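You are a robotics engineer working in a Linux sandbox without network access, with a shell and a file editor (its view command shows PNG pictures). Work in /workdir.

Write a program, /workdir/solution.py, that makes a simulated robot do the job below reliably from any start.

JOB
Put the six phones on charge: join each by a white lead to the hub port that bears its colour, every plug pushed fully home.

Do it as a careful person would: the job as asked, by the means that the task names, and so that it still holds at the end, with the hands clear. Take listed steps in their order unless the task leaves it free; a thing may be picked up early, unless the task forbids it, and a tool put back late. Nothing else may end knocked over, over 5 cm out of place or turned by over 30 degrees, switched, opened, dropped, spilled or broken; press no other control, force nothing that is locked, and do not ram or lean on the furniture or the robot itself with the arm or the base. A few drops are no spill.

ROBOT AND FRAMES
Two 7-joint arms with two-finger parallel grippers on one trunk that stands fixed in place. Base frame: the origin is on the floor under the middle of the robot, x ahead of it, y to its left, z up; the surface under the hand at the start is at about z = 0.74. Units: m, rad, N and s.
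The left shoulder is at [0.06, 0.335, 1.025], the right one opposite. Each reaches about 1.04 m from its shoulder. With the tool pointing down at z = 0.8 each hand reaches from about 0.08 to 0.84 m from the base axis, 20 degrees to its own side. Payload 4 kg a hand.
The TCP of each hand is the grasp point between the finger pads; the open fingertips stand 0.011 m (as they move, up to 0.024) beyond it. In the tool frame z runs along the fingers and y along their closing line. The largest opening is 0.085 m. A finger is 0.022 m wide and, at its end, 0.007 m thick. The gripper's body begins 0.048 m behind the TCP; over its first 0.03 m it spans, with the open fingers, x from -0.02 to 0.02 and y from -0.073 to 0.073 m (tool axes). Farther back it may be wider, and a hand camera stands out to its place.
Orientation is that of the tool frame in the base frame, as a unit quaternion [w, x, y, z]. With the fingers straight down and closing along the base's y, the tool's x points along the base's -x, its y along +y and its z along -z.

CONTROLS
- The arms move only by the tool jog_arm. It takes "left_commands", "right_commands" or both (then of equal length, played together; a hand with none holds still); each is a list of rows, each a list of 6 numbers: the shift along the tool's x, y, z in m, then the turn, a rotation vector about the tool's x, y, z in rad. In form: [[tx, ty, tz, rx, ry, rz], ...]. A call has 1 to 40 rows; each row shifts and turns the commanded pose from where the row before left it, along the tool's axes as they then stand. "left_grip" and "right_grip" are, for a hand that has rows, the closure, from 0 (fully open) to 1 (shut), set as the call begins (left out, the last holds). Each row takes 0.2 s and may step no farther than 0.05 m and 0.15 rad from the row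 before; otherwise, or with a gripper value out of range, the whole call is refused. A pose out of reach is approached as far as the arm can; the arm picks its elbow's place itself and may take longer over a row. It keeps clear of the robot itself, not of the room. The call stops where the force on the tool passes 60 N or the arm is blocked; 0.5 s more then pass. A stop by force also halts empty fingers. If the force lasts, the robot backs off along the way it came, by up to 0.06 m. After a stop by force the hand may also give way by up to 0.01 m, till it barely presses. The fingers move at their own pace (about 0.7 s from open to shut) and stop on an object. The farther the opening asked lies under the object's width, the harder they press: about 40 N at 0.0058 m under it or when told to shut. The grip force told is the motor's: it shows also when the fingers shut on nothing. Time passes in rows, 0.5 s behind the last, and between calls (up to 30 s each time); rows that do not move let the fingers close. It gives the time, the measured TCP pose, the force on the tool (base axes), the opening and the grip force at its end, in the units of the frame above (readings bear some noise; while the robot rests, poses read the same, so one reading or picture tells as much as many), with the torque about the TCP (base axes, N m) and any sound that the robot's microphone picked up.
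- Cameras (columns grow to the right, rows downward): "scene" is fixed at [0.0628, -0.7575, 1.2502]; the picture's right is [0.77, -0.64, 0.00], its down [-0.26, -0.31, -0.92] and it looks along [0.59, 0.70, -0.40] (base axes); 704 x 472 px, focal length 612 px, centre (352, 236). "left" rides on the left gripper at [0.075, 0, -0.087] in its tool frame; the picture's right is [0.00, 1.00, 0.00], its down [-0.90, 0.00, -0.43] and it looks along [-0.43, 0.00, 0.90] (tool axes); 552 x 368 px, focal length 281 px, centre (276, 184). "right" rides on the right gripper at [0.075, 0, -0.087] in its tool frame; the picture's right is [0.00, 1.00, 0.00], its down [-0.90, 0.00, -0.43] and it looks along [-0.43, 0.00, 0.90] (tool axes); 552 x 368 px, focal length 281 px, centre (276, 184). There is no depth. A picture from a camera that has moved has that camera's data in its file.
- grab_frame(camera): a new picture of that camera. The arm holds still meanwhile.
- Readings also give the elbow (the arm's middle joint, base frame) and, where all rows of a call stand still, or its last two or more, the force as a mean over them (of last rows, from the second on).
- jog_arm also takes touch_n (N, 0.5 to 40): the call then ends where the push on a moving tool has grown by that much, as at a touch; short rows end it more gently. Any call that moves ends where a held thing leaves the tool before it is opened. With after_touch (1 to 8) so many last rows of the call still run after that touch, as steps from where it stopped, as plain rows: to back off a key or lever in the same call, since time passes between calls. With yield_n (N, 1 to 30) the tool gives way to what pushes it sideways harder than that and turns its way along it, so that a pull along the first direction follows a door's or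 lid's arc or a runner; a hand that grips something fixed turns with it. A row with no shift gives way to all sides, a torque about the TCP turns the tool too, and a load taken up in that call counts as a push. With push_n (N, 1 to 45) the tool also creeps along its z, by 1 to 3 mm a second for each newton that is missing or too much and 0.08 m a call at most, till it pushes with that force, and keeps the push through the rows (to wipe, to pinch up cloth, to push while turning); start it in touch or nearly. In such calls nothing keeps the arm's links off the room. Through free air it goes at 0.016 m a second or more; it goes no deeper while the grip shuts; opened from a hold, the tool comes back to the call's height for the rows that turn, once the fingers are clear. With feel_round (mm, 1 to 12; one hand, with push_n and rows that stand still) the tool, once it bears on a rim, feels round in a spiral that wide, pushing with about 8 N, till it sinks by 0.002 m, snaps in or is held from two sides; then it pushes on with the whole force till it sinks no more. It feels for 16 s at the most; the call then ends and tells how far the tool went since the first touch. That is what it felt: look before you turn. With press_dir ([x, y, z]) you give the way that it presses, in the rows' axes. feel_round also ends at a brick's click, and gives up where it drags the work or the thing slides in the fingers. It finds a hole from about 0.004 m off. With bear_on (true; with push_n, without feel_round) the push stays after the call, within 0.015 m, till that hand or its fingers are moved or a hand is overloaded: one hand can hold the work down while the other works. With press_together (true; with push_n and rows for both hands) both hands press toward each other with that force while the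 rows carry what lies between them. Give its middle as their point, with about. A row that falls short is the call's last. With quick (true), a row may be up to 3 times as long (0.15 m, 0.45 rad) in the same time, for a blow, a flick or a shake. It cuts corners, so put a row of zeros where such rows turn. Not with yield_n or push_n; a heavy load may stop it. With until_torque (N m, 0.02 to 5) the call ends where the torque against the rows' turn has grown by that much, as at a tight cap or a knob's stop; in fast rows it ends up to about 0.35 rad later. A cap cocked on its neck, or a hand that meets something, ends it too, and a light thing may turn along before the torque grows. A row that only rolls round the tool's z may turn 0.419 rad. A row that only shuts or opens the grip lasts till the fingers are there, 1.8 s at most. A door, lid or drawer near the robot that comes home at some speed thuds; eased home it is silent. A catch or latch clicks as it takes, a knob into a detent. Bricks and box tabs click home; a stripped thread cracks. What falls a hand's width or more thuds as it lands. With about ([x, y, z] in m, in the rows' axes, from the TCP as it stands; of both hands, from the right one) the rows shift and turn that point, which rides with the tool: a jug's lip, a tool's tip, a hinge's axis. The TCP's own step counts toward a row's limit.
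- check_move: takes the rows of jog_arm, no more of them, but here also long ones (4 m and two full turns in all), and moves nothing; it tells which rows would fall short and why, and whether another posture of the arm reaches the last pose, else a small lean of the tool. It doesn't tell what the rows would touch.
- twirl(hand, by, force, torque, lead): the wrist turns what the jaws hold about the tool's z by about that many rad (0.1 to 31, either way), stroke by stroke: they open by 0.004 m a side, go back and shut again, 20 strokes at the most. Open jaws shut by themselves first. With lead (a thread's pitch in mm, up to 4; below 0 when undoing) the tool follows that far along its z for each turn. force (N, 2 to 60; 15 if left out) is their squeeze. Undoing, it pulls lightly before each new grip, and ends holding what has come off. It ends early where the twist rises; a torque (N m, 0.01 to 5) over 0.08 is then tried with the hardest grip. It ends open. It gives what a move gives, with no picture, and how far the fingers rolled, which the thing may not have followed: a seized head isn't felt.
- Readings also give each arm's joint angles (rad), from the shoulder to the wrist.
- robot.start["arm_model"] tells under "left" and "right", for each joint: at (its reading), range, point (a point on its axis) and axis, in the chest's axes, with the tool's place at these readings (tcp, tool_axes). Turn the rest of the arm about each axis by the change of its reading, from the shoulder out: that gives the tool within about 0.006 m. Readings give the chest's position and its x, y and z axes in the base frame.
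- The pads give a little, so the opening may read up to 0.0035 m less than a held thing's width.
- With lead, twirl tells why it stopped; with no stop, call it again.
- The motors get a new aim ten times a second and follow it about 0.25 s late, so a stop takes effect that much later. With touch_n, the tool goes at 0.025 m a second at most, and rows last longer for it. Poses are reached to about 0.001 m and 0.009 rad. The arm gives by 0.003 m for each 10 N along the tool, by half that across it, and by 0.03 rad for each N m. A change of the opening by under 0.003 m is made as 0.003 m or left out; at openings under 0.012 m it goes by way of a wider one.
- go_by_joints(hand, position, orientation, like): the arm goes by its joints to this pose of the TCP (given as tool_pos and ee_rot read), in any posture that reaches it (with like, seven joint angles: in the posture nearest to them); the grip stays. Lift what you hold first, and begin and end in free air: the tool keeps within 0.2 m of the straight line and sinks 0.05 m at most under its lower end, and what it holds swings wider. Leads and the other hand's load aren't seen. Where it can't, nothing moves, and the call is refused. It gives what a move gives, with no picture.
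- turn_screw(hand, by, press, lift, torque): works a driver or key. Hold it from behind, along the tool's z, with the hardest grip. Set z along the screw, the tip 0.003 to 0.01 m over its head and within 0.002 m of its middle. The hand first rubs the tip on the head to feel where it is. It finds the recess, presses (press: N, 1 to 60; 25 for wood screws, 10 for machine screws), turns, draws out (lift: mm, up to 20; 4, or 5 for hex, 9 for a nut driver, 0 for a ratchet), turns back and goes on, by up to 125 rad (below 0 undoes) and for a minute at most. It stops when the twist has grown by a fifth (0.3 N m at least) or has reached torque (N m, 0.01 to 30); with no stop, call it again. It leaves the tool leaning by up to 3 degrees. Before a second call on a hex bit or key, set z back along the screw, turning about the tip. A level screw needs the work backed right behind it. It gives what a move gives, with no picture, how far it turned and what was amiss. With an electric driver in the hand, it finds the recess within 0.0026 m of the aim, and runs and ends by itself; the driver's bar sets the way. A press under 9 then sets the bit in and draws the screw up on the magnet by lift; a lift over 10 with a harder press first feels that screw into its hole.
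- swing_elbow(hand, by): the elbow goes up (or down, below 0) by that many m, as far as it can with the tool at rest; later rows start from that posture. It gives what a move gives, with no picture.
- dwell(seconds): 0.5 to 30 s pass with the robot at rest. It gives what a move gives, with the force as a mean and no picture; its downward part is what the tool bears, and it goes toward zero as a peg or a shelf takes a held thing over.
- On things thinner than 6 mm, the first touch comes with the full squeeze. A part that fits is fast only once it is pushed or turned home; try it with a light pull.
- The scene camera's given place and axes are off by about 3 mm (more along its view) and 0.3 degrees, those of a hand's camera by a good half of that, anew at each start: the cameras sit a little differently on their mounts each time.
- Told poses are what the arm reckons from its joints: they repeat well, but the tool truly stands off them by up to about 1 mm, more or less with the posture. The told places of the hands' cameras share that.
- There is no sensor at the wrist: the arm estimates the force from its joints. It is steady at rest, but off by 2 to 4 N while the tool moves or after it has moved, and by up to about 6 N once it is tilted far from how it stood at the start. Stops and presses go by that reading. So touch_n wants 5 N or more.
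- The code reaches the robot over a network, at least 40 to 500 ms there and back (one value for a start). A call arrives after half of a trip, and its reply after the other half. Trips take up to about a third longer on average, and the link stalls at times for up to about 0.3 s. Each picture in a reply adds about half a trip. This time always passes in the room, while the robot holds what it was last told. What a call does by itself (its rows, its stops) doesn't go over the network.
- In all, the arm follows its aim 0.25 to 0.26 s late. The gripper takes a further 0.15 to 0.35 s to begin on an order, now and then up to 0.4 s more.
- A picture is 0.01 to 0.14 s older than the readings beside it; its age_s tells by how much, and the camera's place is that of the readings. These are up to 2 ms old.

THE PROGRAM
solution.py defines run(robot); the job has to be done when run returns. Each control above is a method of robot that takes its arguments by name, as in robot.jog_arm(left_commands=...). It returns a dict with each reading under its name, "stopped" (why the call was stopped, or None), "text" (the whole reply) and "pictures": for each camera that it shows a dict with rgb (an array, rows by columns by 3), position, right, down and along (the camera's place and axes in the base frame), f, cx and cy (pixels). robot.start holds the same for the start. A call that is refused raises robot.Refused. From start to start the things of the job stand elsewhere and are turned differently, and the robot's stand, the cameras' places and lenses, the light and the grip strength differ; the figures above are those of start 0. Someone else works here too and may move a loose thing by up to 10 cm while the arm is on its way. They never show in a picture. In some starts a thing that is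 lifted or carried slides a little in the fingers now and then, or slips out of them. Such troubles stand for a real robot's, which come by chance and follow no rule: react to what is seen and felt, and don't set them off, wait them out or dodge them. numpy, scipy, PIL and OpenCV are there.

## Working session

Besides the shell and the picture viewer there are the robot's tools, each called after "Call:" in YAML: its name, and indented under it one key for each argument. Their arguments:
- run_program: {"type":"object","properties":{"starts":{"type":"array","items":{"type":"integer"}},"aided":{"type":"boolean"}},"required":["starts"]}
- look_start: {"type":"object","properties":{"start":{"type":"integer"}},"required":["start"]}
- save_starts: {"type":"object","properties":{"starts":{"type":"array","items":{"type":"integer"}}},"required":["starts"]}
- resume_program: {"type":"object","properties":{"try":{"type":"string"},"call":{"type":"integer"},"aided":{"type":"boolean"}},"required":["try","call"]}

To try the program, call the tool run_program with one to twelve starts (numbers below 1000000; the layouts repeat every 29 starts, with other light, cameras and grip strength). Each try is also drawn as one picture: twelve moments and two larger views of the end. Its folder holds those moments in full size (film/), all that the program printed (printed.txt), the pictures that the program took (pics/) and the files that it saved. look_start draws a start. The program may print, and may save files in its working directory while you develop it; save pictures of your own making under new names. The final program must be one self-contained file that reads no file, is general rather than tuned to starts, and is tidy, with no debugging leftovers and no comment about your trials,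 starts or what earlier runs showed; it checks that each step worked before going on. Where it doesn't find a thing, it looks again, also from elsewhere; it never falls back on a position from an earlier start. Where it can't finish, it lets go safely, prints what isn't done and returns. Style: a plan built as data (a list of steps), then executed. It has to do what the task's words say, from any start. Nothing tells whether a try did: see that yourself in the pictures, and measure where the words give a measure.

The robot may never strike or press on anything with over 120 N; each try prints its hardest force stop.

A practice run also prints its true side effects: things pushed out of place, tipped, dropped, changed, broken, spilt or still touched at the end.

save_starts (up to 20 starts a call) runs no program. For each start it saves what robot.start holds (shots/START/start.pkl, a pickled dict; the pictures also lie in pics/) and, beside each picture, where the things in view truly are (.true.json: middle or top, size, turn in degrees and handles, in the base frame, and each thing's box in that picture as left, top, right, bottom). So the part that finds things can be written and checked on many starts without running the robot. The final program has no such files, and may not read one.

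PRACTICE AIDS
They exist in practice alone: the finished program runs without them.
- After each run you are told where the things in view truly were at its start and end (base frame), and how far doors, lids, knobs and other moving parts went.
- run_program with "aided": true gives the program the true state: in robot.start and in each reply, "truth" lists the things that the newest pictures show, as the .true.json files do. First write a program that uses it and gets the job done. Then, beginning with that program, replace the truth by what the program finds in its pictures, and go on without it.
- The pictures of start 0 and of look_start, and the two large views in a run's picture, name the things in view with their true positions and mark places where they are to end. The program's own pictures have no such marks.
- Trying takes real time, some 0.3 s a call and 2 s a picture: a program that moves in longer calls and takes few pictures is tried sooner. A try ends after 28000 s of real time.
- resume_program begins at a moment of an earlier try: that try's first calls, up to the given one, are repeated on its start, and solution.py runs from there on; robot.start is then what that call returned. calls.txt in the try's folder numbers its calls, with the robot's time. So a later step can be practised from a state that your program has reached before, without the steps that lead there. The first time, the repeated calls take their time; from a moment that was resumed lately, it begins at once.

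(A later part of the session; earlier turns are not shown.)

```bash
cd /workdir && cat src/f_hand.py src/h_plan.py ed.py
```

```text
# ---------------------------------------------------------------- hands

LEAD_LENGTH = 0.47
LEAD_SPAN = 0.38        # the farthest that its two plugs are taken apart


class Rig:
    """The robot with its latest readings, its two hands and what they have to keep clear of."""

    def __init__(self, robot):
        self.robot, self.reading = robot, dict(robot.start)
        self.blocks = [TRUNK, Block(BASE, (0.28, -1, 0), (2, 1, TABLE_ABOUT + 0.21), 0.03)]
        self.left, self.right = Hand(self, "left", 1, LARGE), Hand(self, "right", -1, SMALL)
        self.left.other, self.right.other = self.right, self.left
        self.hands = self.left, self.right
        self.sounds = []

    def call(self, control, **arguments):
        try:
            reply = getattr(self.robot, control)(**arguments)
        except self.robot.Refused as refusal:
            raise NoWay(f"{control} was refused: {refusal}") from None
        self.reading.update(reply)
        if reply.get("heard"):
            self.sounds.append(str(reply["heard"]))
            print('   heard', reply["heard"], control, self.reading['t'])  # DEV
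        for hand in self.hands:
            if hand.plug and hand.opening < hand.held_width - 2.5 * MM:
                hand.plug, hand.slipped = None, True
                raise Slipped(f"the plug slipped out of the {hand.name} hand")
        return reply

    def go_together(self, goals, span=LEAD_SPAN):
        """Take both hands to their goals by turns, never farther apart than the lead between them allows."""
        queue, order = [], itertools.count()

        def offer(places, moves):
            rest = {hand: norm(places[hand][0].pos - goal.pos) + 0.05 * (places[hand][0] is not goal)
                    for hand, goal in goals.items()}
            for hand, goal in goals.items():
                stops = [places[hand][0].toward(goal, share).shifted(dodge) for share in (0.7, 0.4, 0)
                         for dodge in (0 * Z, 0.08 * Z, 0.08 * hand.side * Y)]
                for stop in [goal] + stops if rest[hand] else []:
                    to_go = norm(stop.pos - goal.pos) + 0.05 * (stop is not goal)
                    if stop is goal or norm(stop.pos - places[hand][0].pos) > 0.03:
                        cost = to_go + rest[hand.other] + 0.06 * len(moves)
                        heapq.heappush(queue, (cost, next(order), places, moves, hand, stop))

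        offer({hand: (hand.pose, hand.joints) for hand in self.hands}, [])
        for _ in range(200):
            if not queue:
                break
            _, _, places, moves, hand, stop = heapq.heappop(queue)
            other, other_joints = places[hand.other]
            try:
                legs = hand.planner(other_joints=other_joints).route(*places[hand], stop, 0.06, (other.pos, span))
            except NoWay:
                continue
            places, moves = {**places, hand: legs[-1]}, moves + [(hand, legs)]
            if all(places[hand][0] is goal for hand, goal in goals.items()):
                for hand, legs in moves:
                    hand.follow(legs)
                return
            offer(places, moves)
        raise NoWay("the hands are in each other's way")

    def wait(self, seconds):
        self.call("dwell", seconds=seconds)


class Hand:
    """One arm with its gripper and its camera. Each hand deals with one kind of plug."""

    def __init__(self, rig, name, side, kind):
        self.rig, self.name, self.side, self.kind = rig, name, side, kind
        self.arm = Arm(rig.reading["arm_model"][name], np.array(rig.reading["chest position"]))
        self.other = None
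        self.mount = CAMERA
        self.plug = None        # the pose, in the tool frame, of the plug that it holds
        self.held_width = 0     # of that plug between the fingers
        self.wrong_end = False  # whether it is of the other hand's kind
        self.doubtful = False   # whether that pose may be wrong
        self.slipped = False    # whether the fingers have shut as a plug left them
        self.most_lean = None   # of the fingers from a plug, if the arm is to reach the next socket with it

    def _read(self, what):
        return self.rig.reading[f"{self.name}_{what}"]

    @property
    def pose(self):
        w, x, y, z = self._read("ee_rot")
        return Pose(np.array(self._read("tool_pos")), Rotation.from_quat([x, y, z, w]).as_matrix())

    @property
    def joints(self):
        return np.array(self._read("joint angles"))

    @property
    def opening(self):
        return self._read("width")

    @property
    def force(self):
        return np.array(self._read("ft_force"))

    @property
    def tip(self):
        """Where the tip of the held plug is."""
        return (self.pose * self.plug).point(self.kind.tip[2] * Z)

    def planner(self, alone=False, opening=None, other_joints=None):
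        other_joints = self.other.joints if other_joints is None else other_joints
        middles, radii = self.other.arm.balls(other_joints[None], self.other.opening)
        return Planner(self.arm, self.opening if opening is None else opening, self.rig.blocks,
                       (middles[0] + 10 * alone * Z, radii), 1.5 if self.plug else np.inf)

    def go(self, goal, stray=0.15, tether=None, then=None):
        """Go through free air."""
        self.follow(self.planner().route(self.pose, self.joints, goal, stray, tether, then))

    def follow(self, legs):
        """Go through these poses in these postures. The robot carries a thing only where the tool turns evenly."""
        for pose, joints in legs:
            parts = self.arm.even_parts(self.joints, joints) if self.plug else joints[None]
            stops = [Pose(*stop) for stop in zip(*self.arm.chain(parts)[:2])]
            try:
                for stop, like in zip(stops[:-1] + [pose], parts):
                    self._travel(stop, like)
            except NoWay:
                self.arm.refused.append(joints)
                raise

    def _travel(self, pose, joints):
        start, (x, y, z, w) = self.pose, Rotation.from_matrix(pose.rot).as_quat().tolist()
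        reply = self.rig.call("go_by_joints", hand=self.name, position=pose.pos.tolist(),
                              orientation=[w, x, y, z], like=joints.tolist())
        if np.abs(self.joints - joints).max() > 0.4: print('   OFF', self.name, (self.joints - joints).round(2))  # DEV
        if norm(self.pose.pos - pose.pos) > 0.01 or np.abs(self.joints - joints).max() > 0.8:
            if norm(self.force) > 10:
                self.jog(self.pose.toward(start, min(1, 0.08 / (norm(start.pos - self.pose.pos) + MM))))
            raise Setback(f"the {self.name} arm did not get where it was sent: {reply['stopped']}")

    def ranked(self, poses, alone=False):
        """These poses, those that the arm reaches best first; each has to be a little better than those before it."""
        planner = self.planner(alone)
        efforts = [planner.effort(pose) + 0.15 * k for k, pose in enumerate(poses)]
        return [poses[k] for k in np.argsort(efforts, kind="stable")]

    def go_first(self, poses, **options):
        """Go to the first of these poses to which there is a way."""
        for pose in poses:
            with contextlib.suppress(NoWay):
                return self.go(pose, **options)
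        raise NoWay(f"the {self.name} arm has no safe way to {np.round(poses[0].pos, 3)}")

    def go_any(self, poses, **options):
        """Go to the best of these poses to which there is a way."""
        self.go_first(self.ranked(poses), **options)

    def go_by_way_of(self, stops, goal, stray, tether, then):
        """Go to the goal by way of the best of these poses from which there is a way on."""
        planner = self.planner()
        for stop in self.ranked(stops):
            with contextlib.suppress(NoWay):
                legs = planner.route(self.pose, self.joints, stop, stray, tether, then)
                return self.follow(legs + planner.route(*legs[-1], goal, stray, tether, then))
        raise NoWay(f"the {self.name} arm has no safe way to {np.round(goal.pos, 3)}")

    def jog(self, goal, step=0.02, **options):
        """Go a short way in a straight line, by this much in each row."""
        start = self.pose
        shift, twist = goal.pos - start.pos, start.turn_to(goal)
        count = int(np.clip(np.ceil(max(norm(shift) / step, norm(twist) / 0.1)), 1, 40))
        rows = [np.concatenate([shift @ start.toward(goal, k / count).rot, twist]) / count for k in range(count)]
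        return self.rig.call("jog_arm", **{f"{self.name}_commands": np.array(rows).tolist()}, **options)

    def nudge(self, shift, step=0.02, **options):
        return self.jog(self.pose.shifted(shift), step, **options)

    def settle(self, goal):
        """Go a short way, and make up for what the arm falls short."""
        for _ in range(5):
            self.jog(goal, step=3 * MM)
            if norm((self.pose.pos - goal.pos)[:2]) < 0.3 * MM:
                break

    def bear_down(self, force):
        """Press straight down with this force till the hand is moved again."""
        self.rig.call("jog_arm", **{f"{self.name}_commands": np.zeros((12, 6)).tolist()},
                      push_n=force, press_dir=(-Z @ self.pose.rot).tolist(), bear_on=True)

    def open_to(self, opening):
        closure = float(np.clip(1 - opening / FULL_OPENING, 0, 1))
        return self.nudge(np.zeros(3), **{f"{self.name}_grip": closure})

    def grip(self, plug, kind):
        """Shut the fingers on a plug at this pose, which they draw into their middle; tell whether they hold it."""
        held = self.pose.inverse() * plug
        middle, way = middle_of(held, kind) * (1, 0, 1), unit(held.rot[:, 2] * (1, 0, 1))
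        self.open_to(0)
        self.held_width, self.wrong_end, self.doubtful = self.opening, kind is self.other.kind, False
        if abs(self.opening - kind.body[1]) < 1.5 * MM:
            self.plug = Pose(middle + kind.body[2] / 2 * way, np.column_stack([np.cross(Y, way), Y, way]))
        return self.plug is not None

    def release(self, opening):
        self.plug, self.slipped = None, False
        self.open_to(opening)

    def let_hang(self, opening=0.05):
        self.release(opening)
        self.jog(self.pose.backed(0.06).shifted(0.03 * Z))

    def look(self):
        """Take a picture. Fully open fingers show in it where the camera truly sits."""
        shot = self.rig.call("grab_frame", camera=self.name)["pictures"][self.name]
        if self.mount is CAMERA and self.opening > FULL_OPENING - MM:
            self.mount = find_mount(shot, self.pose)
        return View(shot, self.pose.point(self.mount))

    def look_down(self, eye, lean=20):
        rots = [(back, overhand(-self.side * heading, lean + 140 * back))
                for back in (0, 0.06, 0.12) for heading in (0, 20, -20, 40, -40)]
        self.go_any([Pose(eye - back * X - rot @ self.mount, rot) for back, rot in rots])
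        return self.look()


# ---------------------------------------------------------------- the plan

MOST_ATTEMPTS = 10


@dataclass
class Step:
    name: str
    done: object    # tells whether the step's aim holds
    do: object
    attempts: int = 0
    failures: int = 0   # in a row


def steps_for(job, number):
    """The steps that join one port to the phone of its colour."""
    left, right = job.rig.hands

    def plugged():
        return job.links[number].plugged

    def both_in():
        return plugged() == {SMALL, LARGE}

    def ready_for_hub():
        return plugged() == {SMALL} and job.well_held(left)

    steps = [
        ("turn to it", lambda: both_in() or job.link is job.links[number], lambda: job.turn_to(job.links[number])),
        ("take back a lead that is left half done", lambda: len(plugged()) != 1 or ready_for_hub(), job.unplug),
        ("pick a lead up", lambda: plugged() or left.plug or right.plug, job.pick_up),
        ("lay it out if it is held amiss", lambda: plugged() or not job.held_amiss(), job.lay_out),
        ("take its other plug", lambda: plugged() or (left.plug and right.plug), job.hand_over),
        ("hold both plugs tip first", lambda: plugged() or all(map(job.well_held, job.rig.hands)), job.grip_anew),
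        ("plug it into the phone", plugged, job.plug_phone),
        ("plug it into the hub", both_in, job.plug_hub),
    ]
    return [Step(f"port {number + 1}: {name}", done, do) for name, done, do in steps]


def make_plan(job):
    hands = job.rig.hands
    return [
        Step("find the hub and the phones", lambda: job.links, job.survey),
        Step("free the cord after a slip", lambda: not any(hand.slipped for hand in hands), job.free_cord),
        Step("see which plug was heard to come out",
             lambda: job.pops_checked == job.pops_heard() or any(hand.plug for hand in hands),
             job.look_for_empty_sockets),
        *(step for number in range(len(PORT_ROW)) for step in steps_for(job, number)),
        Step("draw the hands back", job.hands_clear, job.draw_back),
    ]


def execute(job, plan):
    """Do the first step whose aim doesn't hold, till all hold. Give the step that could not be done, if any."""
    while True:
        step = next((step for step in plan if not step.done()), None)
        if step is None or step.attempts == MOST_ATTEMPTS:
            return step
        job.attempt = step.attempts
        step.attempts += 1
        print('>', step.name, job.rig.reading['t']); _snap(job)  # DEV
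        try:
            step.do()
        except Setback as setback:
            print(f"{step.name}: {setback}")
            step.failures += 1
            job.muddled = step.failures % 4 == 0
        else:
            step.failures = 0
            for hand in job.rig.hands:
                hand.arm.refused.clear()


def run(robot):
    job = Job(robot)
    job = _resumed(job)  # DEV
    failed = execute(job, make_plan(job))
    if failed is None:
        print("All six phones are on charge.")
        print(job.rig.reading['t'])  # DEV
        return
    if job.links:
        job.let_go()
    missing = [link.colour for link in job.links if len(link.plugged) < 2] if job.links else HUES
    print(f"Not done: {failed.name}. Phones that are not on charge: {', '.join(missing) or 'none'}.")
def sub(f,a,b,n=1):
    s=open(f).read(); assert s.count(a)>=1,(f,a); assert n==0 or s.count(a)==n,(f,a,s.count(a)); open(f,'w').write(s.replace(a,b))
def cut(f,a,b,new):
    s=open(f).read(); i=s.index(a); j=s.index(b,i+1) if b else len(s); open(f,'w').write(s[:i]+new+s[j:])
G,H,F,E,B='src/g_job.py','src/h_plan.py','src/f_hand.py','src/e_plugs.py','src/b_arm.py'
```

```bash
cd /workdir && cat src/a_base.py src/b_arm.py
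```

```text
"""Join six phones to the hub ports of their colours with six white leads.

For each phone a lead is lifted off the table by one plug, so that the other plug hangs straight
down. The second hand takes that plug, the first hand lets go and takes its own plug again as it
hangs. Both plugs then point down in the same known grip, and are pushed home one after the other.
"""
import contextlib
import functools
import heapq
import itertools
from dataclasses import dataclass, field, replace

import cv2
import numpy as np
from scipy.optimize import least_squares, linear_sum_assignment
from scipy.spatial.transform import Rotation, Slerp

MM = 0.001
X, Y, Z = np.eye(3)


class Setback(Exception):
    """A step did not work out."""


class NoWay(Setback):
    """The arm has no safe way to a pose."""


class Slipped(Setback):
    """A plug has left the fingers."""


# ---------------------------------------------------------------- geometry

def vec(*values):
    return np.array(values, float)


def unit(v):
    return v / np.linalg.norm(v, axis=-1, keepdims=True)


def norm(v):
    return float(np.linalg.norm(v))


def turn(axis, degrees):
    return Rotation.from_rotvec(axis * np.radians(degrees)).as_matrix()


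def wrap(angle, period=360.0):
    return (angle + period / 2) % period - period / 2


def bearing(v):
    return float(np.degrees(np.arctan2(v[1], v[0])))


def along(heading):
    return turn(Z, heading) @ X


def underhand(heading, lean):
    """Tool axes with the fingers leaning from straight down toward a heading, camera beneath."""
    return turn(Z, heading) @ turn(Y, -lean) @ np.diag([-1.0, 1.0, -1.0])


def overhand(heading, lean):
    """The same with the camera on top."""
    return underhand(heading, lean) @ turn(Z, 180)


@dataclass
class Pose:
    pos: np.ndarray
    rot: np.ndarray

    def point(self, local):
        return self.pos + np.asarray(local) @ self.rot.T

    def local(self, point):
        return (np.asarray(point) - self.pos) @ self.rot

    def __mul__(self, inner):
        return Pose(self.point(inner.pos), self.rot @ inner.rot)

    def inverse(self):
        return Pose(-self.pos @ self.rot, self.rot.T)

    def shifted(self, shift):
        return Pose(self.pos + shift, self.rot)

    def backed(self, distance):
        return self.shifted(-distance * self.rot[:, 2])

    def turned(self, rot, about):
        return Pose(about + rot @ (self.pos - about), rot @ self.rot)

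    def turn_to(self, other):
        return Rotation.from_matrix(self.rot.T @ other.rot).as_rotvec()

    def toward(self, other, share):
        part = Rotation.from_rotvec(share * self.turn_to(other)).as_matrix()
        return Pose(self.pos + share * (other.pos - self.pos), self.rot @ part)


# ---------------------------------------------------------------- arms

WRIST = 0.3095          # from the middle of the wrist to the TCP
FULL_OPENING = 0.085
CAMERA = vec(0.075, 0, -0.087)
FINGER_END = 0.024      # how far the nearly shut fingers stand beyond the TCP
PAD_HALF = 0.011


def zyz_angles(rot):
    """Both sets of z-y-z angles of a stack of rotations."""
    a = np.arctan2(rot[:, 1, 2], rot[:, 0, 2])
    b = np.arccos(np.clip(rot[:, 2, 2], -1, 1))
    c = np.arctan2(rot[:, 2, 1], -rot[:, 2, 0])
    return np.stack([a, b, c], 1), np.stack([a + np.pi, -b, c + np.pi], 1)


class Arm:
    """Kinematics and rough shape of one arm; all methods work on stacks of postures."""

    SWIVELS = np.radians(np.arange(-72, 73, 12))
    # Balls that cover the wrist and the gripper: x, y, z in the tool frame, and radius.
    HAND = np.array([
        [0, 0, -0.265, 0.046], [0, 0, -0.215, 0.046], [0, 0, -0.17, 0.046], [0, 0, -0.125, 0.042],
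        [0.055, 0.025, -0.165, 0.025], [0.055, -0.025, -0.165, 0.025], [0.08, 0, -0.1, 0.022],
        [-0.048, 0, -0.11, 0.02], [0, 0.025, -0.085, 0.036], [0, -0.025, -0.085, 0.036],
        [0, 0.046, -0.052, 0.021], [0, -0.046, -0.052, 0.021]])

    def __init__(self, model, chest):
        self.low, self.high = np.array(model["range"]).T
        self.points = np.array(model["point"]) + chest
        self.axes = unit(np.array(model["axis"]))
        self.tcp = np.array(model["tcp"]) + chest
        self.tool = Rotation.from_matrix(np.array(model["tool_axes"]).T).as_matrix()
        upright = self.chain(-np.array([model["at"]]))
        self.tcp, self.tool, self.points, self.axes = (part[0] for part in upright)
        self.shoulder = self.points[1]
        self.upper = self.points[3, 2] - self.points[1, 2]
        self.fore = self.points[5, 2] - self.points[3, 2]
        self.refused = []   # postures to which the robot would not go lately

    def chain(self, q):
        """TCP, tool axes, joint points and joint axes."""
        rot, shift = np.tile(np.eye(3), (len(q), 1, 1)), np.zeros((len(q), 3))
        points, axes = [], []
        for point, axis, angle in zip(self.points, self.axes, q.T):
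            points.append(rot @ point + shift)
            axes.append(rot @ axis)
            k = np.cross(np.eye(3), axis)
            angle = angle[:, None, None]
            rot = rot @ (np.eye(3) + np.sin(angle) * k + (1 - np.cos(angle)) * (k @ k))
            shift = points[-1] - rot @ point
        return rot @ self.tcp + shift, rot @ self.tool, np.stack(points, 1), np.stack(axes, 1)

    def _miss(self, q, pose):
        tcp, tool, points, axes = self.chain(q)
        twist = Rotation.from_matrix(pose.rot @ tool.transpose(0, 2, 1)).as_rotvec()
        jacobian = np.concatenate([np.cross(axes, tcp[:, None] - points), 0.3 * axes], 2)
        return np.hstack([pose.pos - tcp, 0.3 * twist]), jacobian.transpose(0, 2, 1)

    def postures(self, pose):
        """Postures that reach a pose, and how awkward each one is."""
        reach = pose.backed(WRIST).pos - self.shoulder
        span, out = norm(reach), unit(reach)
        if not 0.24 < span < self.upper + self.fore - 0.004:
            return np.zeros((0, 7)), np.zeros(0)
        mid = (self.upper ** 2 - self.fore ** 2 + span ** 2) / (2 * span)
        up = unit(Z - out * out[2])
        circle = np.outer(np.cos(self.SWIVELS), up) + np.outer(np.sin(self.SWIVELS), np.cross(up, out))
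        elbow = mid * out + np.sqrt(self.upper ** 2 - mid ** 2) * circle
        upper, fore = unit(elbow), unit(reach - elbow)
        hinge = unit(np.cross(upper, fore))
        at_shoulder = np.stack([np.cross(hinge, upper), hinge, upper], 2)
        at_elbow = np.stack([np.cross(hinge, fore), hinge, fore], 2)
        at_wrist = at_elbow.transpose(0, 2, 1) @ pose.rot @ self.tool.T
        bend = np.arccos((upper * fore).sum(1))[:, None]
        q = np.vstack([np.hstack([a, bend, b])
                       for a in zyz_angles(at_shoulder) for b in zyz_angles(at_wrist)])
        q = wrap(q * np.sign(self.axes.sum(1)), 2 * np.pi)
        for _ in range(5):
            miss, jac = self._miss(q, pose)
            pull = np.linalg.solve(jac @ jac.transpose(0, 2, 1) + 1e-4 * np.eye(6), miss[..., None])
            q = q + np.clip((jac.transpose(0, 2, 1) @ pull)[..., 0], -0.2, 0.2)
        miss, jac = self._miss(q, pose)
        room = np.minimum(q - self.low, self.high - q)
        agility = np.linalg.svd(jac, compute_uv=False)[:, -1]
        cost = (12 * (np.maximum(0, 0.45 - room) ** 2).sum(1) + 1.2 * np.tile(self.SWIVELS, 4) ** 2
                + 20 * np.maximum(0, 0.08 - agility) + 0.05 * (q[:, [2, 4]] ** 2).sum(1) + 0.3 * (q[:, 5] < 0))
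        good = (np.linalg.norm(miss, axis=1) < 0.5 * MM) & (room.min(1) > 0.04)
        return q[good], cost[good]

    def even_parts(self, q0, q1):
        """Postures on the way from one to another, so close together that the tool turns evenly between them."""
        for count in itertools.count(1):
            q = np.linspace(q0, q1, 4 * count + 1)
            tool = Rotation.from_matrix(self.chain(q)[1])
            even = Slerp(np.arange(0, len(q), 4), tool[::4])(np.arange(len(q)))
            if (even.inv() * tool).magnitude().max() < np.radians(1.7):
                return q[4::4]

    def balls(self, q, opening):
        """Middles and radii of balls that cover the arm."""
        tcp, tool, points, _ = self.chain(q)
        side = opening / 2
        end = FINGER_END - 0.013 * (opening / FULL_OPENING) ** 3
        fingers = [[x, sign * (side + out), end + z, radius] for sign in (1, -1) for x, out, z, radius in (
            (0, 0.014, -0.048, 0.016), (0, 0.007, -0.025, 0.012),
            (0.006, 0.003, -0.005, 0.005), (-0.006, 0.003, -0.005, 0.005))]
        hand = np.vstack([self.HAND, fingers])
        links = [points[:, a] + share * (points[:, b] - points[:, a])
                 for a, b in ((1, 3), (3, 5)) for share in (0.25, 0.5, 0.75, 1)]
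        middles = np.concatenate([np.stack(links, 1), tcp[:, None] + hand[:, :3] @ tool.transpose(0, 2, 1)], 1)
        return middles, np.concatenate([np.full(len(links), 0.052), hand[:, 3]])


@dataclass
class Block:
    """A box to keep clear of: its corners in a frame, the gap wanted, and the least gap.

    One without a least gap holds only slack cords; the arm goes round it where it can."""
    frame: Pose
    low: tuple
    high: tuple
    gap: float
    least: float = -2 * MM

    def distance(self, points):
        local = self.frame.local(points)
        outside = np.maximum(self.low - local, local - self.high)
        return np.linalg.norm(np.maximum(outside, 0), axis=-1) + np.minimum(outside.max(-1), 0)


BASE = Pose(np.zeros(3), np.eye(3))
ARM_GAP, LEAST_ARM_GAP = 0.03, 4 * MM
TRUNK = Block(BASE, (-0.09, -0.04, 0), (-0.02, 0.04, 1.8), 0.04, LEAST_ARM_GAP)


class Planner:
    """Finds chains of postures between which an arm can go by its joints without touching anything."""

    # Ways that are tried: the number of legs, how far the hand rises midway, and how far the fingers are raised.
    BENDS = ((1, 0, 0), (2, 0, 0), (3, 0, 0), (2, 0.08, 0), (3, 0, 25), (4, 0, 45), (4, 0.06, 0), (6, 0, 0),
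             (6, 0, 25), (6, 0, 50), (6, -0.08, 30), (4, 0.16, 0))

    def __init__(self, arm, opening, blocks, other_balls, sway):
        self.arm, self.opening, self.blocks, self.other = arm, opening, blocks, other_balls
        self.sway = sway    # by how much more than needed the tool may turn on its way
        self.gaps = np.array([block.gap for block in blocks] + 2 * [ARM_GAP])
        self.least = np.array([block.least for block in blocks] + 2 * [LEAST_ARM_GAP])
        self.hard = np.isfinite(self.least)

    def clearance(self, q):
        """For each posture: the gap to each block, to the other arm, and from the hand to its own shoulder."""
        middles, radii = self.arm.balls(q, self.opening)
        gaps = [(block.distance(middles) - radii).min(1) for block in self.blocks]
        column = self.arm.shoulder - np.outer([0, 0.08, 0.16, 0.24], Z)
        for first, (others, sizes) in ((0, self.other), (7, (column, np.full(4, 0.055)))):
            apart = np.linalg.norm(middles[:, first:, None] - others, axis=-1)
            gaps.append((apart - radii[first:, None] - sizes).min((1, 2)))
        return np.stack(gaps, 1)

    def postures(self, pose):
        q, cost = self.arm.postures(pose)
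        if not len(q):
            return q, cost
        gaps = self.clearance(q)
        cost = cost + 25 * np.maximum(0, self.gaps - gaps)[:, self.hard].sum(1)
        free = (gaps > self.least).all(1)
        for refused in self.arm.refused:
            free &= np.abs(q - refused).max(1) > 0.15
        return q[free], cost[free]

    def effort(self, *poses):
        """How awkward it is to reach all these poses; infinite where one is out of reach."""
        return sum(self.postures(pose)[1].min(initial=np.inf) for pose in poses)

    def _passes(self, q0, q1, stray, tether, wary):
        q = np.linspace(q0, q1, int(np.abs(q1 - q0).max() / 0.06) + 3)
        tcp, tool = self.arm.chain(q)[:2]
        line = tcp[-1] - tcp[0]
        share = np.clip((tcp - tcp[0]) @ line / (line @ line + 1e-9), 0, 1)
        if np.linalg.norm(tcp - tcp[0] - np.outer(share, line), axis=1).max() > stray:
            return False
        if tcp[:, 2].min() < min(tcp[0, 2], tcp[-1, 2]) - 0.04:
            return False
        turned = [np.arccos(np.clip(((tool * end).sum((1, 2)) - 1) / 2, -1, 1)) for end in (tool[0], tool[-1])]
        free_to_spin = tether is None and tool[:, 2, 2].max() < -0.8
        if (turned[0] + turned[1] - turned[0][-1]).max() > self.sway and not free_to_spin:
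            return False
        if tether is not None:
            stretch = np.linalg.norm(tcp - tether[0], axis=1)
            if stretch.max() > max(tether[1], stretch[0] + 0.01):
                return False
        gaps = self.clearance(q)
        clear = (gaps >= np.minimum(self.gaps, np.minimum(gaps[0], gaps[-1])) - 4 * MM).all(0)
        return bool(clear[self.hard | wary].all())

    def _through(self, q0, layers, passes):
        """The cheapest chain of postures, one from each layer, whose legs all pass; None if none is found."""
        layers, edges, tested = [(q0[None], 0)] + layers, [], {}
        for (a, _), (b, cost) in zip(layers, layers[1:]):
            change = np.abs(a[:, None] - b)
            edges.append(0.6 * change.max(2) + 0.1 * change.sum(2) + cost * (1 if b is layers[-1][0] else 0.3))
        for _ in range(25 * len(edges)):
            picks, total = cheapest_chain(edges)
            if np.isinf(total):
                break
            for k, edge in enumerate(zip(picks, picks[1:])):
                if (k, edge) not in tested:
                    tested[k, edge] = passes(layers[k][0][edge[0]], layers[k + 1][0][edge[1]])
                if not tested[k, edge]:
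                    edges[k][edge] = np.inf
                    break
            else:
                return [q[pick] for (q, _), pick in zip(layers[1:], picks[1:])]
        return None

    def route(self, start, q0, goal, stray, tether, then=None):
        """Poses and postures to go through, the goal last; from there the pose then is to be easy to reach.

        Stray is how far the hand may leave the straight line; tether is a point and how far it may get from it."""
        if tether is not None and norm(goal.pos - tether[0]) > max(tether[1], norm(start.pos - tether[0])):
            raise NoWay("the lead is too short")
        ends, cost = self.postures(goal)
        if not len(ends):
            raise NoWay(f"{np.round(goal.pos, 3)} is out of reach")
        later, more = self.arm.postures(then or goal)
        if then and len(later):
            cost = 0.5 * cost + (1.5 * np.abs(ends[:, None] - later).max(2, initial=0) + more).min(1)
        to_cords = self.clearance(np.array([q0, ends[cost.argmin()]]))[:, ~self.hard]
        wariness = (True, False) if to_cords.size and to_cords.min() > -0.02 else (False,)
        for wary, slack, (legs, rise, lean) in itertools.product(wariness, (1, 5), self.BENDS):
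            poses = []
            for share in np.arange(1, legs) / legs:
                pose, bulge = start.toward(goal, share), np.sin(np.pi * share)
                lifted = turn(unit(np.cross(pose.rot[:, 2], Z) + 1e-9), lean * bulge)
                poses.append(Pose(pose.pos + rise * bulge * Z, lifted @ pose.rot))
            easy = cost < cost.min() + slack
            layers = [self.postures(pose) for pose in poses] + [(ends[easy], cost[easy])]
            if all(len(q) for q, _ in layers):
                chain = self._through(q0, layers, lambda a, b: self._passes(a, b, stray, tether, wary))
                if chain:
                    return list(zip(poses + [goal], chain))
        raise NoWay(f"no safe way to {np.round(goal.pos, 3)}")


def cheapest_chain(edges):
    """The cheapest way through layers that are joined by these tables of costs."""
    total, parents = np.zeros(1), []
    for table in edges:
        through = total[:, None] + table
        parents.append(through.argmin(0))
        total = through.min(0)
    picks = [int(total.argmin())]
    for parent in reversed(parents):
        picks.append(int(parent[picks[-1]]))
    return picks[::-1], float(total.min())
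```

```bash
cd /workdir && cat src/c_view.py src/d_site.py
```

```text
# ---------------------------------------------------------------- pictures

class View:
    """A picture, with the camera that took it from the point eye."""

    def __init__(self, shot, eye):
        self.rgb = shot["rgb"].astype(np.float32)
        self.grey = self.rgb @ np.float32([0.5, 0.35, 0.15])
        self.axes = np.array([shot["right"], shot["down"], shot["along"]])
        self.eye = eye
        self.lens = np.array([[shot["f"], 0, shot["cx"] - 0.5], [0, shot["f"], shot["cy"] - 0.5], [0, 0, 1]])

    def edge_ways(self):
        """For each pixel a vector at twice the angle of the slope there; its length is near 1 on any clear edge."""
        smooth = cv2.GaussianBlur(self.rgb, (0, 0), 0.7)
        slope = cv2.Sobel(smooth, -1, 1, 0) + 1j * cv2.Sobel(smooth, -1, 0, 1)
        power = (np.abs(slope) ** 2).sum(2)
        scale = np.maximum(power, 0.5 * cv2.dilate(power, np.ones((3, 3)))) + 3 * np.percentile(power, 40) + 30
        ways = (slope ** 2).sum(2) / scale
        return np.dstack([ways.real, ways.imag]).astype(np.float32)

    def project(self, points):
        seen = (np.asarray(points) - self.eye) @ (self.lens @ self.axes).T
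        return seen[..., :2] / seen[..., 2:]

    def sees(self, point, border=6):
        pixel, size = self.project(point), vec(*self.grey.shape[::-1])
        return (point - self.eye) @ self.axes[2] > 0 and (pixel > border).all() and (pixel < size - border).all()

    def sample(self, pixels):
        u, v = np.moveaxis(pixels.astype(np.float32), -1, 0)
        return cv2.remap(self.rgb, u, v, cv2.INTER_CUBIC, borderMode=cv2.BORDER_REPLICATE)

    def flatten(self, sheet, image=None):
        """The picture as if painted on a sheet; black where the sheet is out of view."""
        rays = np.column_stack([sheet.step * sheet.frame.rot[:, 1], sheet.step * sheet.frame.rot[:, 0],
                                sheet.point(0, 0) - self.eye])
        return cv2.warpPerspective(self.rgb if image is None else image, self.lens @ self.axes @ rays,
                                   sheet.shape[::-1], flags=cv2.INTER_LINEAR | cv2.WARP_INVERSE_MAP)


class Sheet:
    """A grid round the origin of a frame: rows run along the frame's x, columns along its y."""

    def __init__(self, frame, half_x, half_y, step):
        self.frame, self.step = frame, step
        self.middle = np.round(vec(half_x, half_y) / step).astype(int)
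        self.shape = tuple(int(n) for n in 2 * self.middle + 1)

    def point(self, row, column):
        return self.frame.point(np.append((vec(row, column) - self.middle) * self.step, 0))

    def mean(self, image, size, at=(0, 0)):
        """For each cell, the mean over a rectangle of this size that lies off the cell by at."""
        def comb(length):
            cells = length / self.step
            reach = int(np.ceil(cells / 2 - 0.5))
            weights = np.clip(cells / 2 + 0.5 - np.abs(np.arange(-reach, reach + 1)), 0, 1)
            return (weights / weights.sum()).astype(np.float32)
        means = cv2.sepFilter2D(image, -1, comb(size[1]), comb(size[0]))
        if at == (0, 0):
            return means
        shift = np.float32([[1, 0, -at[1] / self.step], [0, 1, -at[0] / self.step]])
        return cv2.warpAffine(means, shift, self.shape[::-1])

    def only_middle(self, score, reach):
        """The score with all that lies farther than reach from the origin made worthless."""
        steps = int(reach / self.step)
        window = tuple(slice(middle - steps, middle + steps + 1) for middle in self.middle)
        kept = np.full(self.shape, score.min())
        kept[window] = score[window]
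        return kept

    def peak(self, score):
        """The place and the height of the highest score."""
        row, column = np.unravel_index(score.argmax(), score.shape)
        shifts = []
        for line, k in ((score[:, column], row), (score[row], column)):
            a, b, c = line[k - 1:k + 2] if 0 < k < len(line) - 1 else (0, 1, 0)
            shifts.append(0.5 * (c - a) / max(2 * b - a - c, 1e-9))
        return self.point(row + shifts[0], column + shifts[1]), float(score[row, column])


def meeting_point(views, points):
    """Where the lines from the cameras through these points meet, and by how much they miss."""
    across = [np.eye(3) - np.outer(d, d) for d in (unit(p - view.eye) for view, p in zip(views, points))]
    spot = np.linalg.solve(sum(across), sum(m @ view.eye for m, view in zip(across, views)))
    return spot, max(norm(m @ (spot - view.eye)) for m, view in zip(across, views))


def saturation(rgb):
    return (rgb.max(-1) - rgb.min(-1)) / (rgb.max(-1) + 25)


def seek_edges(view, starts, ends, brighter, reach, trust=1.0):
    """Look across short stretches for an edge that, with this much trust, is brighter on the side of these points.

    Gives the pixel where each edge was found, its normal, and how steep it is."""
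    a, b = view.project(starts), view.project(ends)
    middle = (a + b) / 2
    normal = unit(b - a) @ np.array([[0.0, 1], [-1, 0]])
    normal *= np.sign(((view.project(brighter) - middle) * normal).sum(1))[:, None]
    steps = np.arange(-reach - 0.75, reach + 0.76, 0.25)
    profile = np.mean([view.sample((middle + share * (b - a))[:, None] + steps[:, None] * normal[:, None])
                       for share in (-0.4, -0.2, 0, 0.2, 0.4)], 0)
    change = profile[:, 6:] - profile[:, :-6]
    slope = np.sqrt((change ** 2).mean(2)) * np.where(change.sum(2) > 0, 1, 1 - np.reshape(trust, (-1, 1)))
    before, top, after = slope[:, :-2], slope[:, 1:-1], slope[:, 2:]
    crests = top * ((top >= before) & (top >= after))
    best = (np.sqrt(crests) * np.exp(-0.5 * (steps[4:-4] / reach) ** 2)).argmax(1)
    before, top, after, crest = (part[np.arange(len(best)), best] for part in (before, top, after, crests))
    nudge = np.clip(0.5 * (after - before) / np.maximum(2 * top - before - after, 1e-6), -1, 1)
    return middle + (steps[best + 4] + 0.25 * nudge)[:, None] * normal, normal, crest


def stretches(start, end, count):
    """A line cut into equal stretches: their starts and their ends."""
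    cuts = np.linspace(start, end, count + 1)
    return cuts[:-1], cuts[1:]


def find_mount(shot, tool):
    """The camera's place in the tool frame, from the grey strips on the sides of the open fingers.

    Where they don't show clearly, it is the place that the camera is meant to have."""
    inner, outer, rear = 44.35 * MM, 49.52 * MM, -26.06 * MM
    pieces, brighter = [], []
    for side in (1, -1):
        for start, end, count in (((inner, rear + 0.002), (inner, rear + 0.03), 8),
                                  ((outer, rear + 0.002), (outer, rear + 0.02), 5),
                                  ((inner + 0.0008, rear), (outer - 0.0008, rear), 3)):
            pieces.append(stretches(*(vec(PAD_HALF, side * y, z) for y, z in (start, end)), count))
            brighter += [vec(PAD_HALF, side * (inner + outer) / 2, rear + 0.015)] * count
    starts, ends = (tool.point(np.vstack(part)) for part in zip(*pieces))
    view = View(shot, tool.point(CAMERA))

    def misses(shift):
        view.eye = tool.point(CAMERA + shift * MM)
        return ((view.project((starts + ends) / 2) - pixels) * normals).sum(1)

    shift = np.zeros(3)
    for reach in (12, 5, 2):
        view.eye = tool.point(CAMERA + shift * MM)
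        pixels, normals, _ = seek_edges(view, starts, ends, tool.point(brighter), reach)
        shift = least_squares(misses, shift, loss="cauchy", f_scale=reach / 4).x
    return CAMERA + shift * MM if np.median(np.abs(misses(shift))) < 0.4 else CAMERA


# ---------------------------------------------------------------- the hub and the phones

TABLE_ABOUT = 0.74
HUB_HEIGHT = 0.041
PORT_PITCH = 0.042
PORT_ROW = (np.arange(6) - 2.5) * PORT_PITCH
LABEL_SIZE, LABEL_OFF = (0.010, 0.034), -0.026
HUES = {"red": 0, "orange": 25, "yellow": 50, "green": 130, "blue": 222, "purple": 272}


@dataclass(frozen=True)
class Kind:
    """A kind of plug. Sizes are thickness, width and length: x, y and z of the plug's own frame,
    whose origin is the middle of the body's front face and whose z points to the tip."""
    name: str
    body: tuple
    tip: tuple
    hole: tuple


LARGE = Kind("large", (0.008, 0.016, 0.021), (0.0045, 0.012, 0.009), (0.006, 0.0135))
SMALL = Kind("small", (0.0065, 0.0124, 0.0195), (0.0026, 0.0082, 0.0066), (0.0035, 0.0094))
SMALL_FLAT = replace(SMALL, body=(0.0124, 0.0065, 0.0195))      # the same, taken by its flat faces


@dataclass
class Link:
    """A phone and the port of its colour: where the socket for each kind of plug is, and which kinds are in."""
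    colour: str
    holes: dict
    plugged: set = field(default_factory=set)


def find_hub(view):
    """The frame of the hub's top, from its row of coloured labels on white; None if it is not in view."""
    colour = saturation(view.rgb)
    white = np.clip(view.rgb.min(2) / (0.8 * np.percentile(view.grey, 99)), 0, 1)
    best = (0.33, None)
    for heading in sorted(range(-30, 31, 3), key=abs):
        sheet = Sheet(Pose(vec(0.5, 0, TABLE_ABOUT + HUB_HEIGHT), turn(Z, heading)), 0.4, 0.55, 2 * MM)
        flat_colour, flat_white = view.flatten(sheet, colour), view.flatten(sheet, white)
        label = sheet.mean(flat_colour, LABEL_SIZE, (LABEL_OFF, 0))
        beside = sheet.mean(flat_colour, LABEL_SIZE, (LABEL_OFF / 2, 0))
        top = np.minimum(*(sheet.mean(flat_white, (0.008, 0.04), (x, 0)) for x in (-0.011, 0.011)))
        port = np.sqrt(np.maximum(label - beside, 0)) * top
        row = sum(sheet.mean(port, (sheet.step, sheet.step), (0, y)) for y in PORT_ROW) / len(PORT_ROW)
        place, score = sheet.peak(row)
        if score > best[0]:
            best = (score, Pose(place, sheet.frame.rot))
    return best[1]


def spot_hole(view, near, kind, reach):
    """The middle of a socket for this kind of plug, in the plane of the frame near; None if it doesn't show.

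    A socket is darker than its rim on all four sides; less so from afar, where the picture blurs it."""
    if not view.sees(near.pos, 12):
        return None
    depth, width = kind.hole
    band = 0.7 * MM
    sheet = Sheet(near, reach + 0.006, reach + 0.01, 0.15 * MM)
    flat = view.flatten(sheet, np.log(view.rgb.mean(2) + 20))
    rises = []
    for size, at in (((band, width - 2 * MM), X[:2]), ((depth - MM, band), Y[:2])):
        for side in (1, -1):
            rim, inside = (sheet.mean(flat, size, tuple(side * at * (vec(depth, width) + way * band) / 2))
                           for way in (1, -1))
            rises.append(np.maximum(rim - inside, 0))
    place, contrast = sheet.peak(sheet.only_middle(np.prod(rises, 0) ** 0.25, reach))
    spot_hole.c=contrast  # DEV
    inside = np.abs(near.local(place)).max() < reach - 2 * sheet.step
    return place if inside and contrast > np.clip(0.02 / norm(near.pos - view.eye), 0.06, 0.13) else None


def locate_hole(views, near, kind, reach):
    """The middle of a socket from two views or more; None if they don't agree on one."""
    seen = [(view, spot_hole(view, near, kind, reach)) for view in views]
    seen = [(view, place) for view, place in seen if place is not None]
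    if len(seen) < 2:
        return None
    place, miss = meeting_point(*zip(*seen))
    return place if miss < 1.2 * MM else None


def measure_hub(views, rough):
    """The frame of the hub's top, from its ports; None if too few of them show. The rough one may be a port off."""
    spots = [locate_hole(views, rough.shifted(y * rough.rot[:, 1]), LARGE, 0.012)
             for y in (np.arange(len(PORT_ROW) + 2) - 3.5) * PORT_PITCH]
    rows = [[(y, place) for y, place in zip(PORT_ROW, spots[first:]) if place is not None] for first in (1, 0, 2)]
    found = max(rows, key=len)
    if len(found) < 4 or found[-1][0] - found[0][0] < 4.5 * PORT_PITCH:
        return None
    slope, middle = np.polyfit([y for y, _ in found], np.array([place for _, place in found]), 1)
    if max(norm(middle + y * slope - place) for y, place in found) > 3 * MM:
        return None
    return Pose(middle, turn(Z, bearing(slope) - 90))


def find_sockets(views, hub):
    """The middles of the sockets in the phones' tops: colourless spots in a coloured edge."""
    colours = [saturation(view.rgb) for view in views]
    sheets, scores = [], []
    for height in np.arange(0.08, 0.18, 0.004):
        sheet = Sheet(hub.shifted(hub.rot @ vec(0.12, 0, height)), 0.13, 0.24, MM)
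        answers = []
        for view, colour in zip(views, colours):
            flat = view.flatten(sheet, colour)
            around = [sheet.mean(flat, (0.005, 0.01), (0, y)) for y in (-0.013, 0.013)]
            around += [sheet.mean(flat, (0.0015, 0.012), (x, 0)) + 0.1 for x in (-0.0042, 0.0042)]
            answers.append(np.min(around, 0) - sheet.mean(flat, (0.004, 0.01)))
        sheets.append(sheet)
        scores.append(np.sort(answers, 0)[-2])
    scores, sockets = np.array(scores), []
    while scores.max() > 0.1 and len(sockets) < len(PORT_ROW):
        level, row, column = np.unravel_index(scores.argmax(), scores.shape)
        scores[:, max(row - 25, 0):row + 25, max(column - 35, 0):column + 35] = 0
        place = locate_hole(views, Pose(sheets[level].point(row, column), hub.rot), SMALL, 0.004)
        if place is not None:
            sockets.append(place)
    return sockets


def hue_at(views, frame, half_x, half_y, white):
    """The hue, in degrees, of the most colourful part of a patch."""
    sheet = Sheet(frame, half_x, half_y, 0.5 * MM)
    pixels = np.vstack([view.flatten(sheet).reshape(-1, 3) for view in views]) / white
    chroma = pixels.max(1) - pixels.min(1)
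    colour = np.median(pixels[chroma >= np.percentile(chroma, 60)], 0)
    return float(cv2.cvtColor(np.float32([[colour]]), cv2.COLOR_RGB2HSV)[0, 0, 0])


def name_colours(hues):
    """One colour name for each hue, no name twice; None if the hues don't fit the names."""
    misfit = np.abs(wrap(np.array(hues)[:, None] - np.array(list(HUES.values()))))
    rows, columns = linear_sum_assignment(misfit ** 2)
    return [list(HUES)[k] for k in columns] if misfit[rows, columns].max() < 30 else None


def read_colours(views, hub, sockets):
    """The links that are to be made, port by port from the left; None if a colour is unclear."""
    strip = Sheet(hub.shifted(0.012 * hub.rot[:, 0]), 0.004, 0.12, MM)
    white = np.median(np.vstack([view.flatten(strip).reshape(-1, 3) for view in views]), 0)
    ports = [hub.point([0, y, 0]) for y in PORT_ROW[::-1]]
    labels = name_colours([hue_at(views, Pose(port + LABEL_OFF * hub.rot[:, 0], hub.rot), 0.004, 0.015, white)
                           for port in ports])
    cases = name_colours([hue_at(views, Pose(socket, hub.rot), 0.003, 0.02, white) for socket in sockets])
    if not labels or not cases:
        return None
    return [Link(colour, {LARGE: port, SMALL: sockets[cases.index(colour)]}) for colour, port in zip(labels, ports)]
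```

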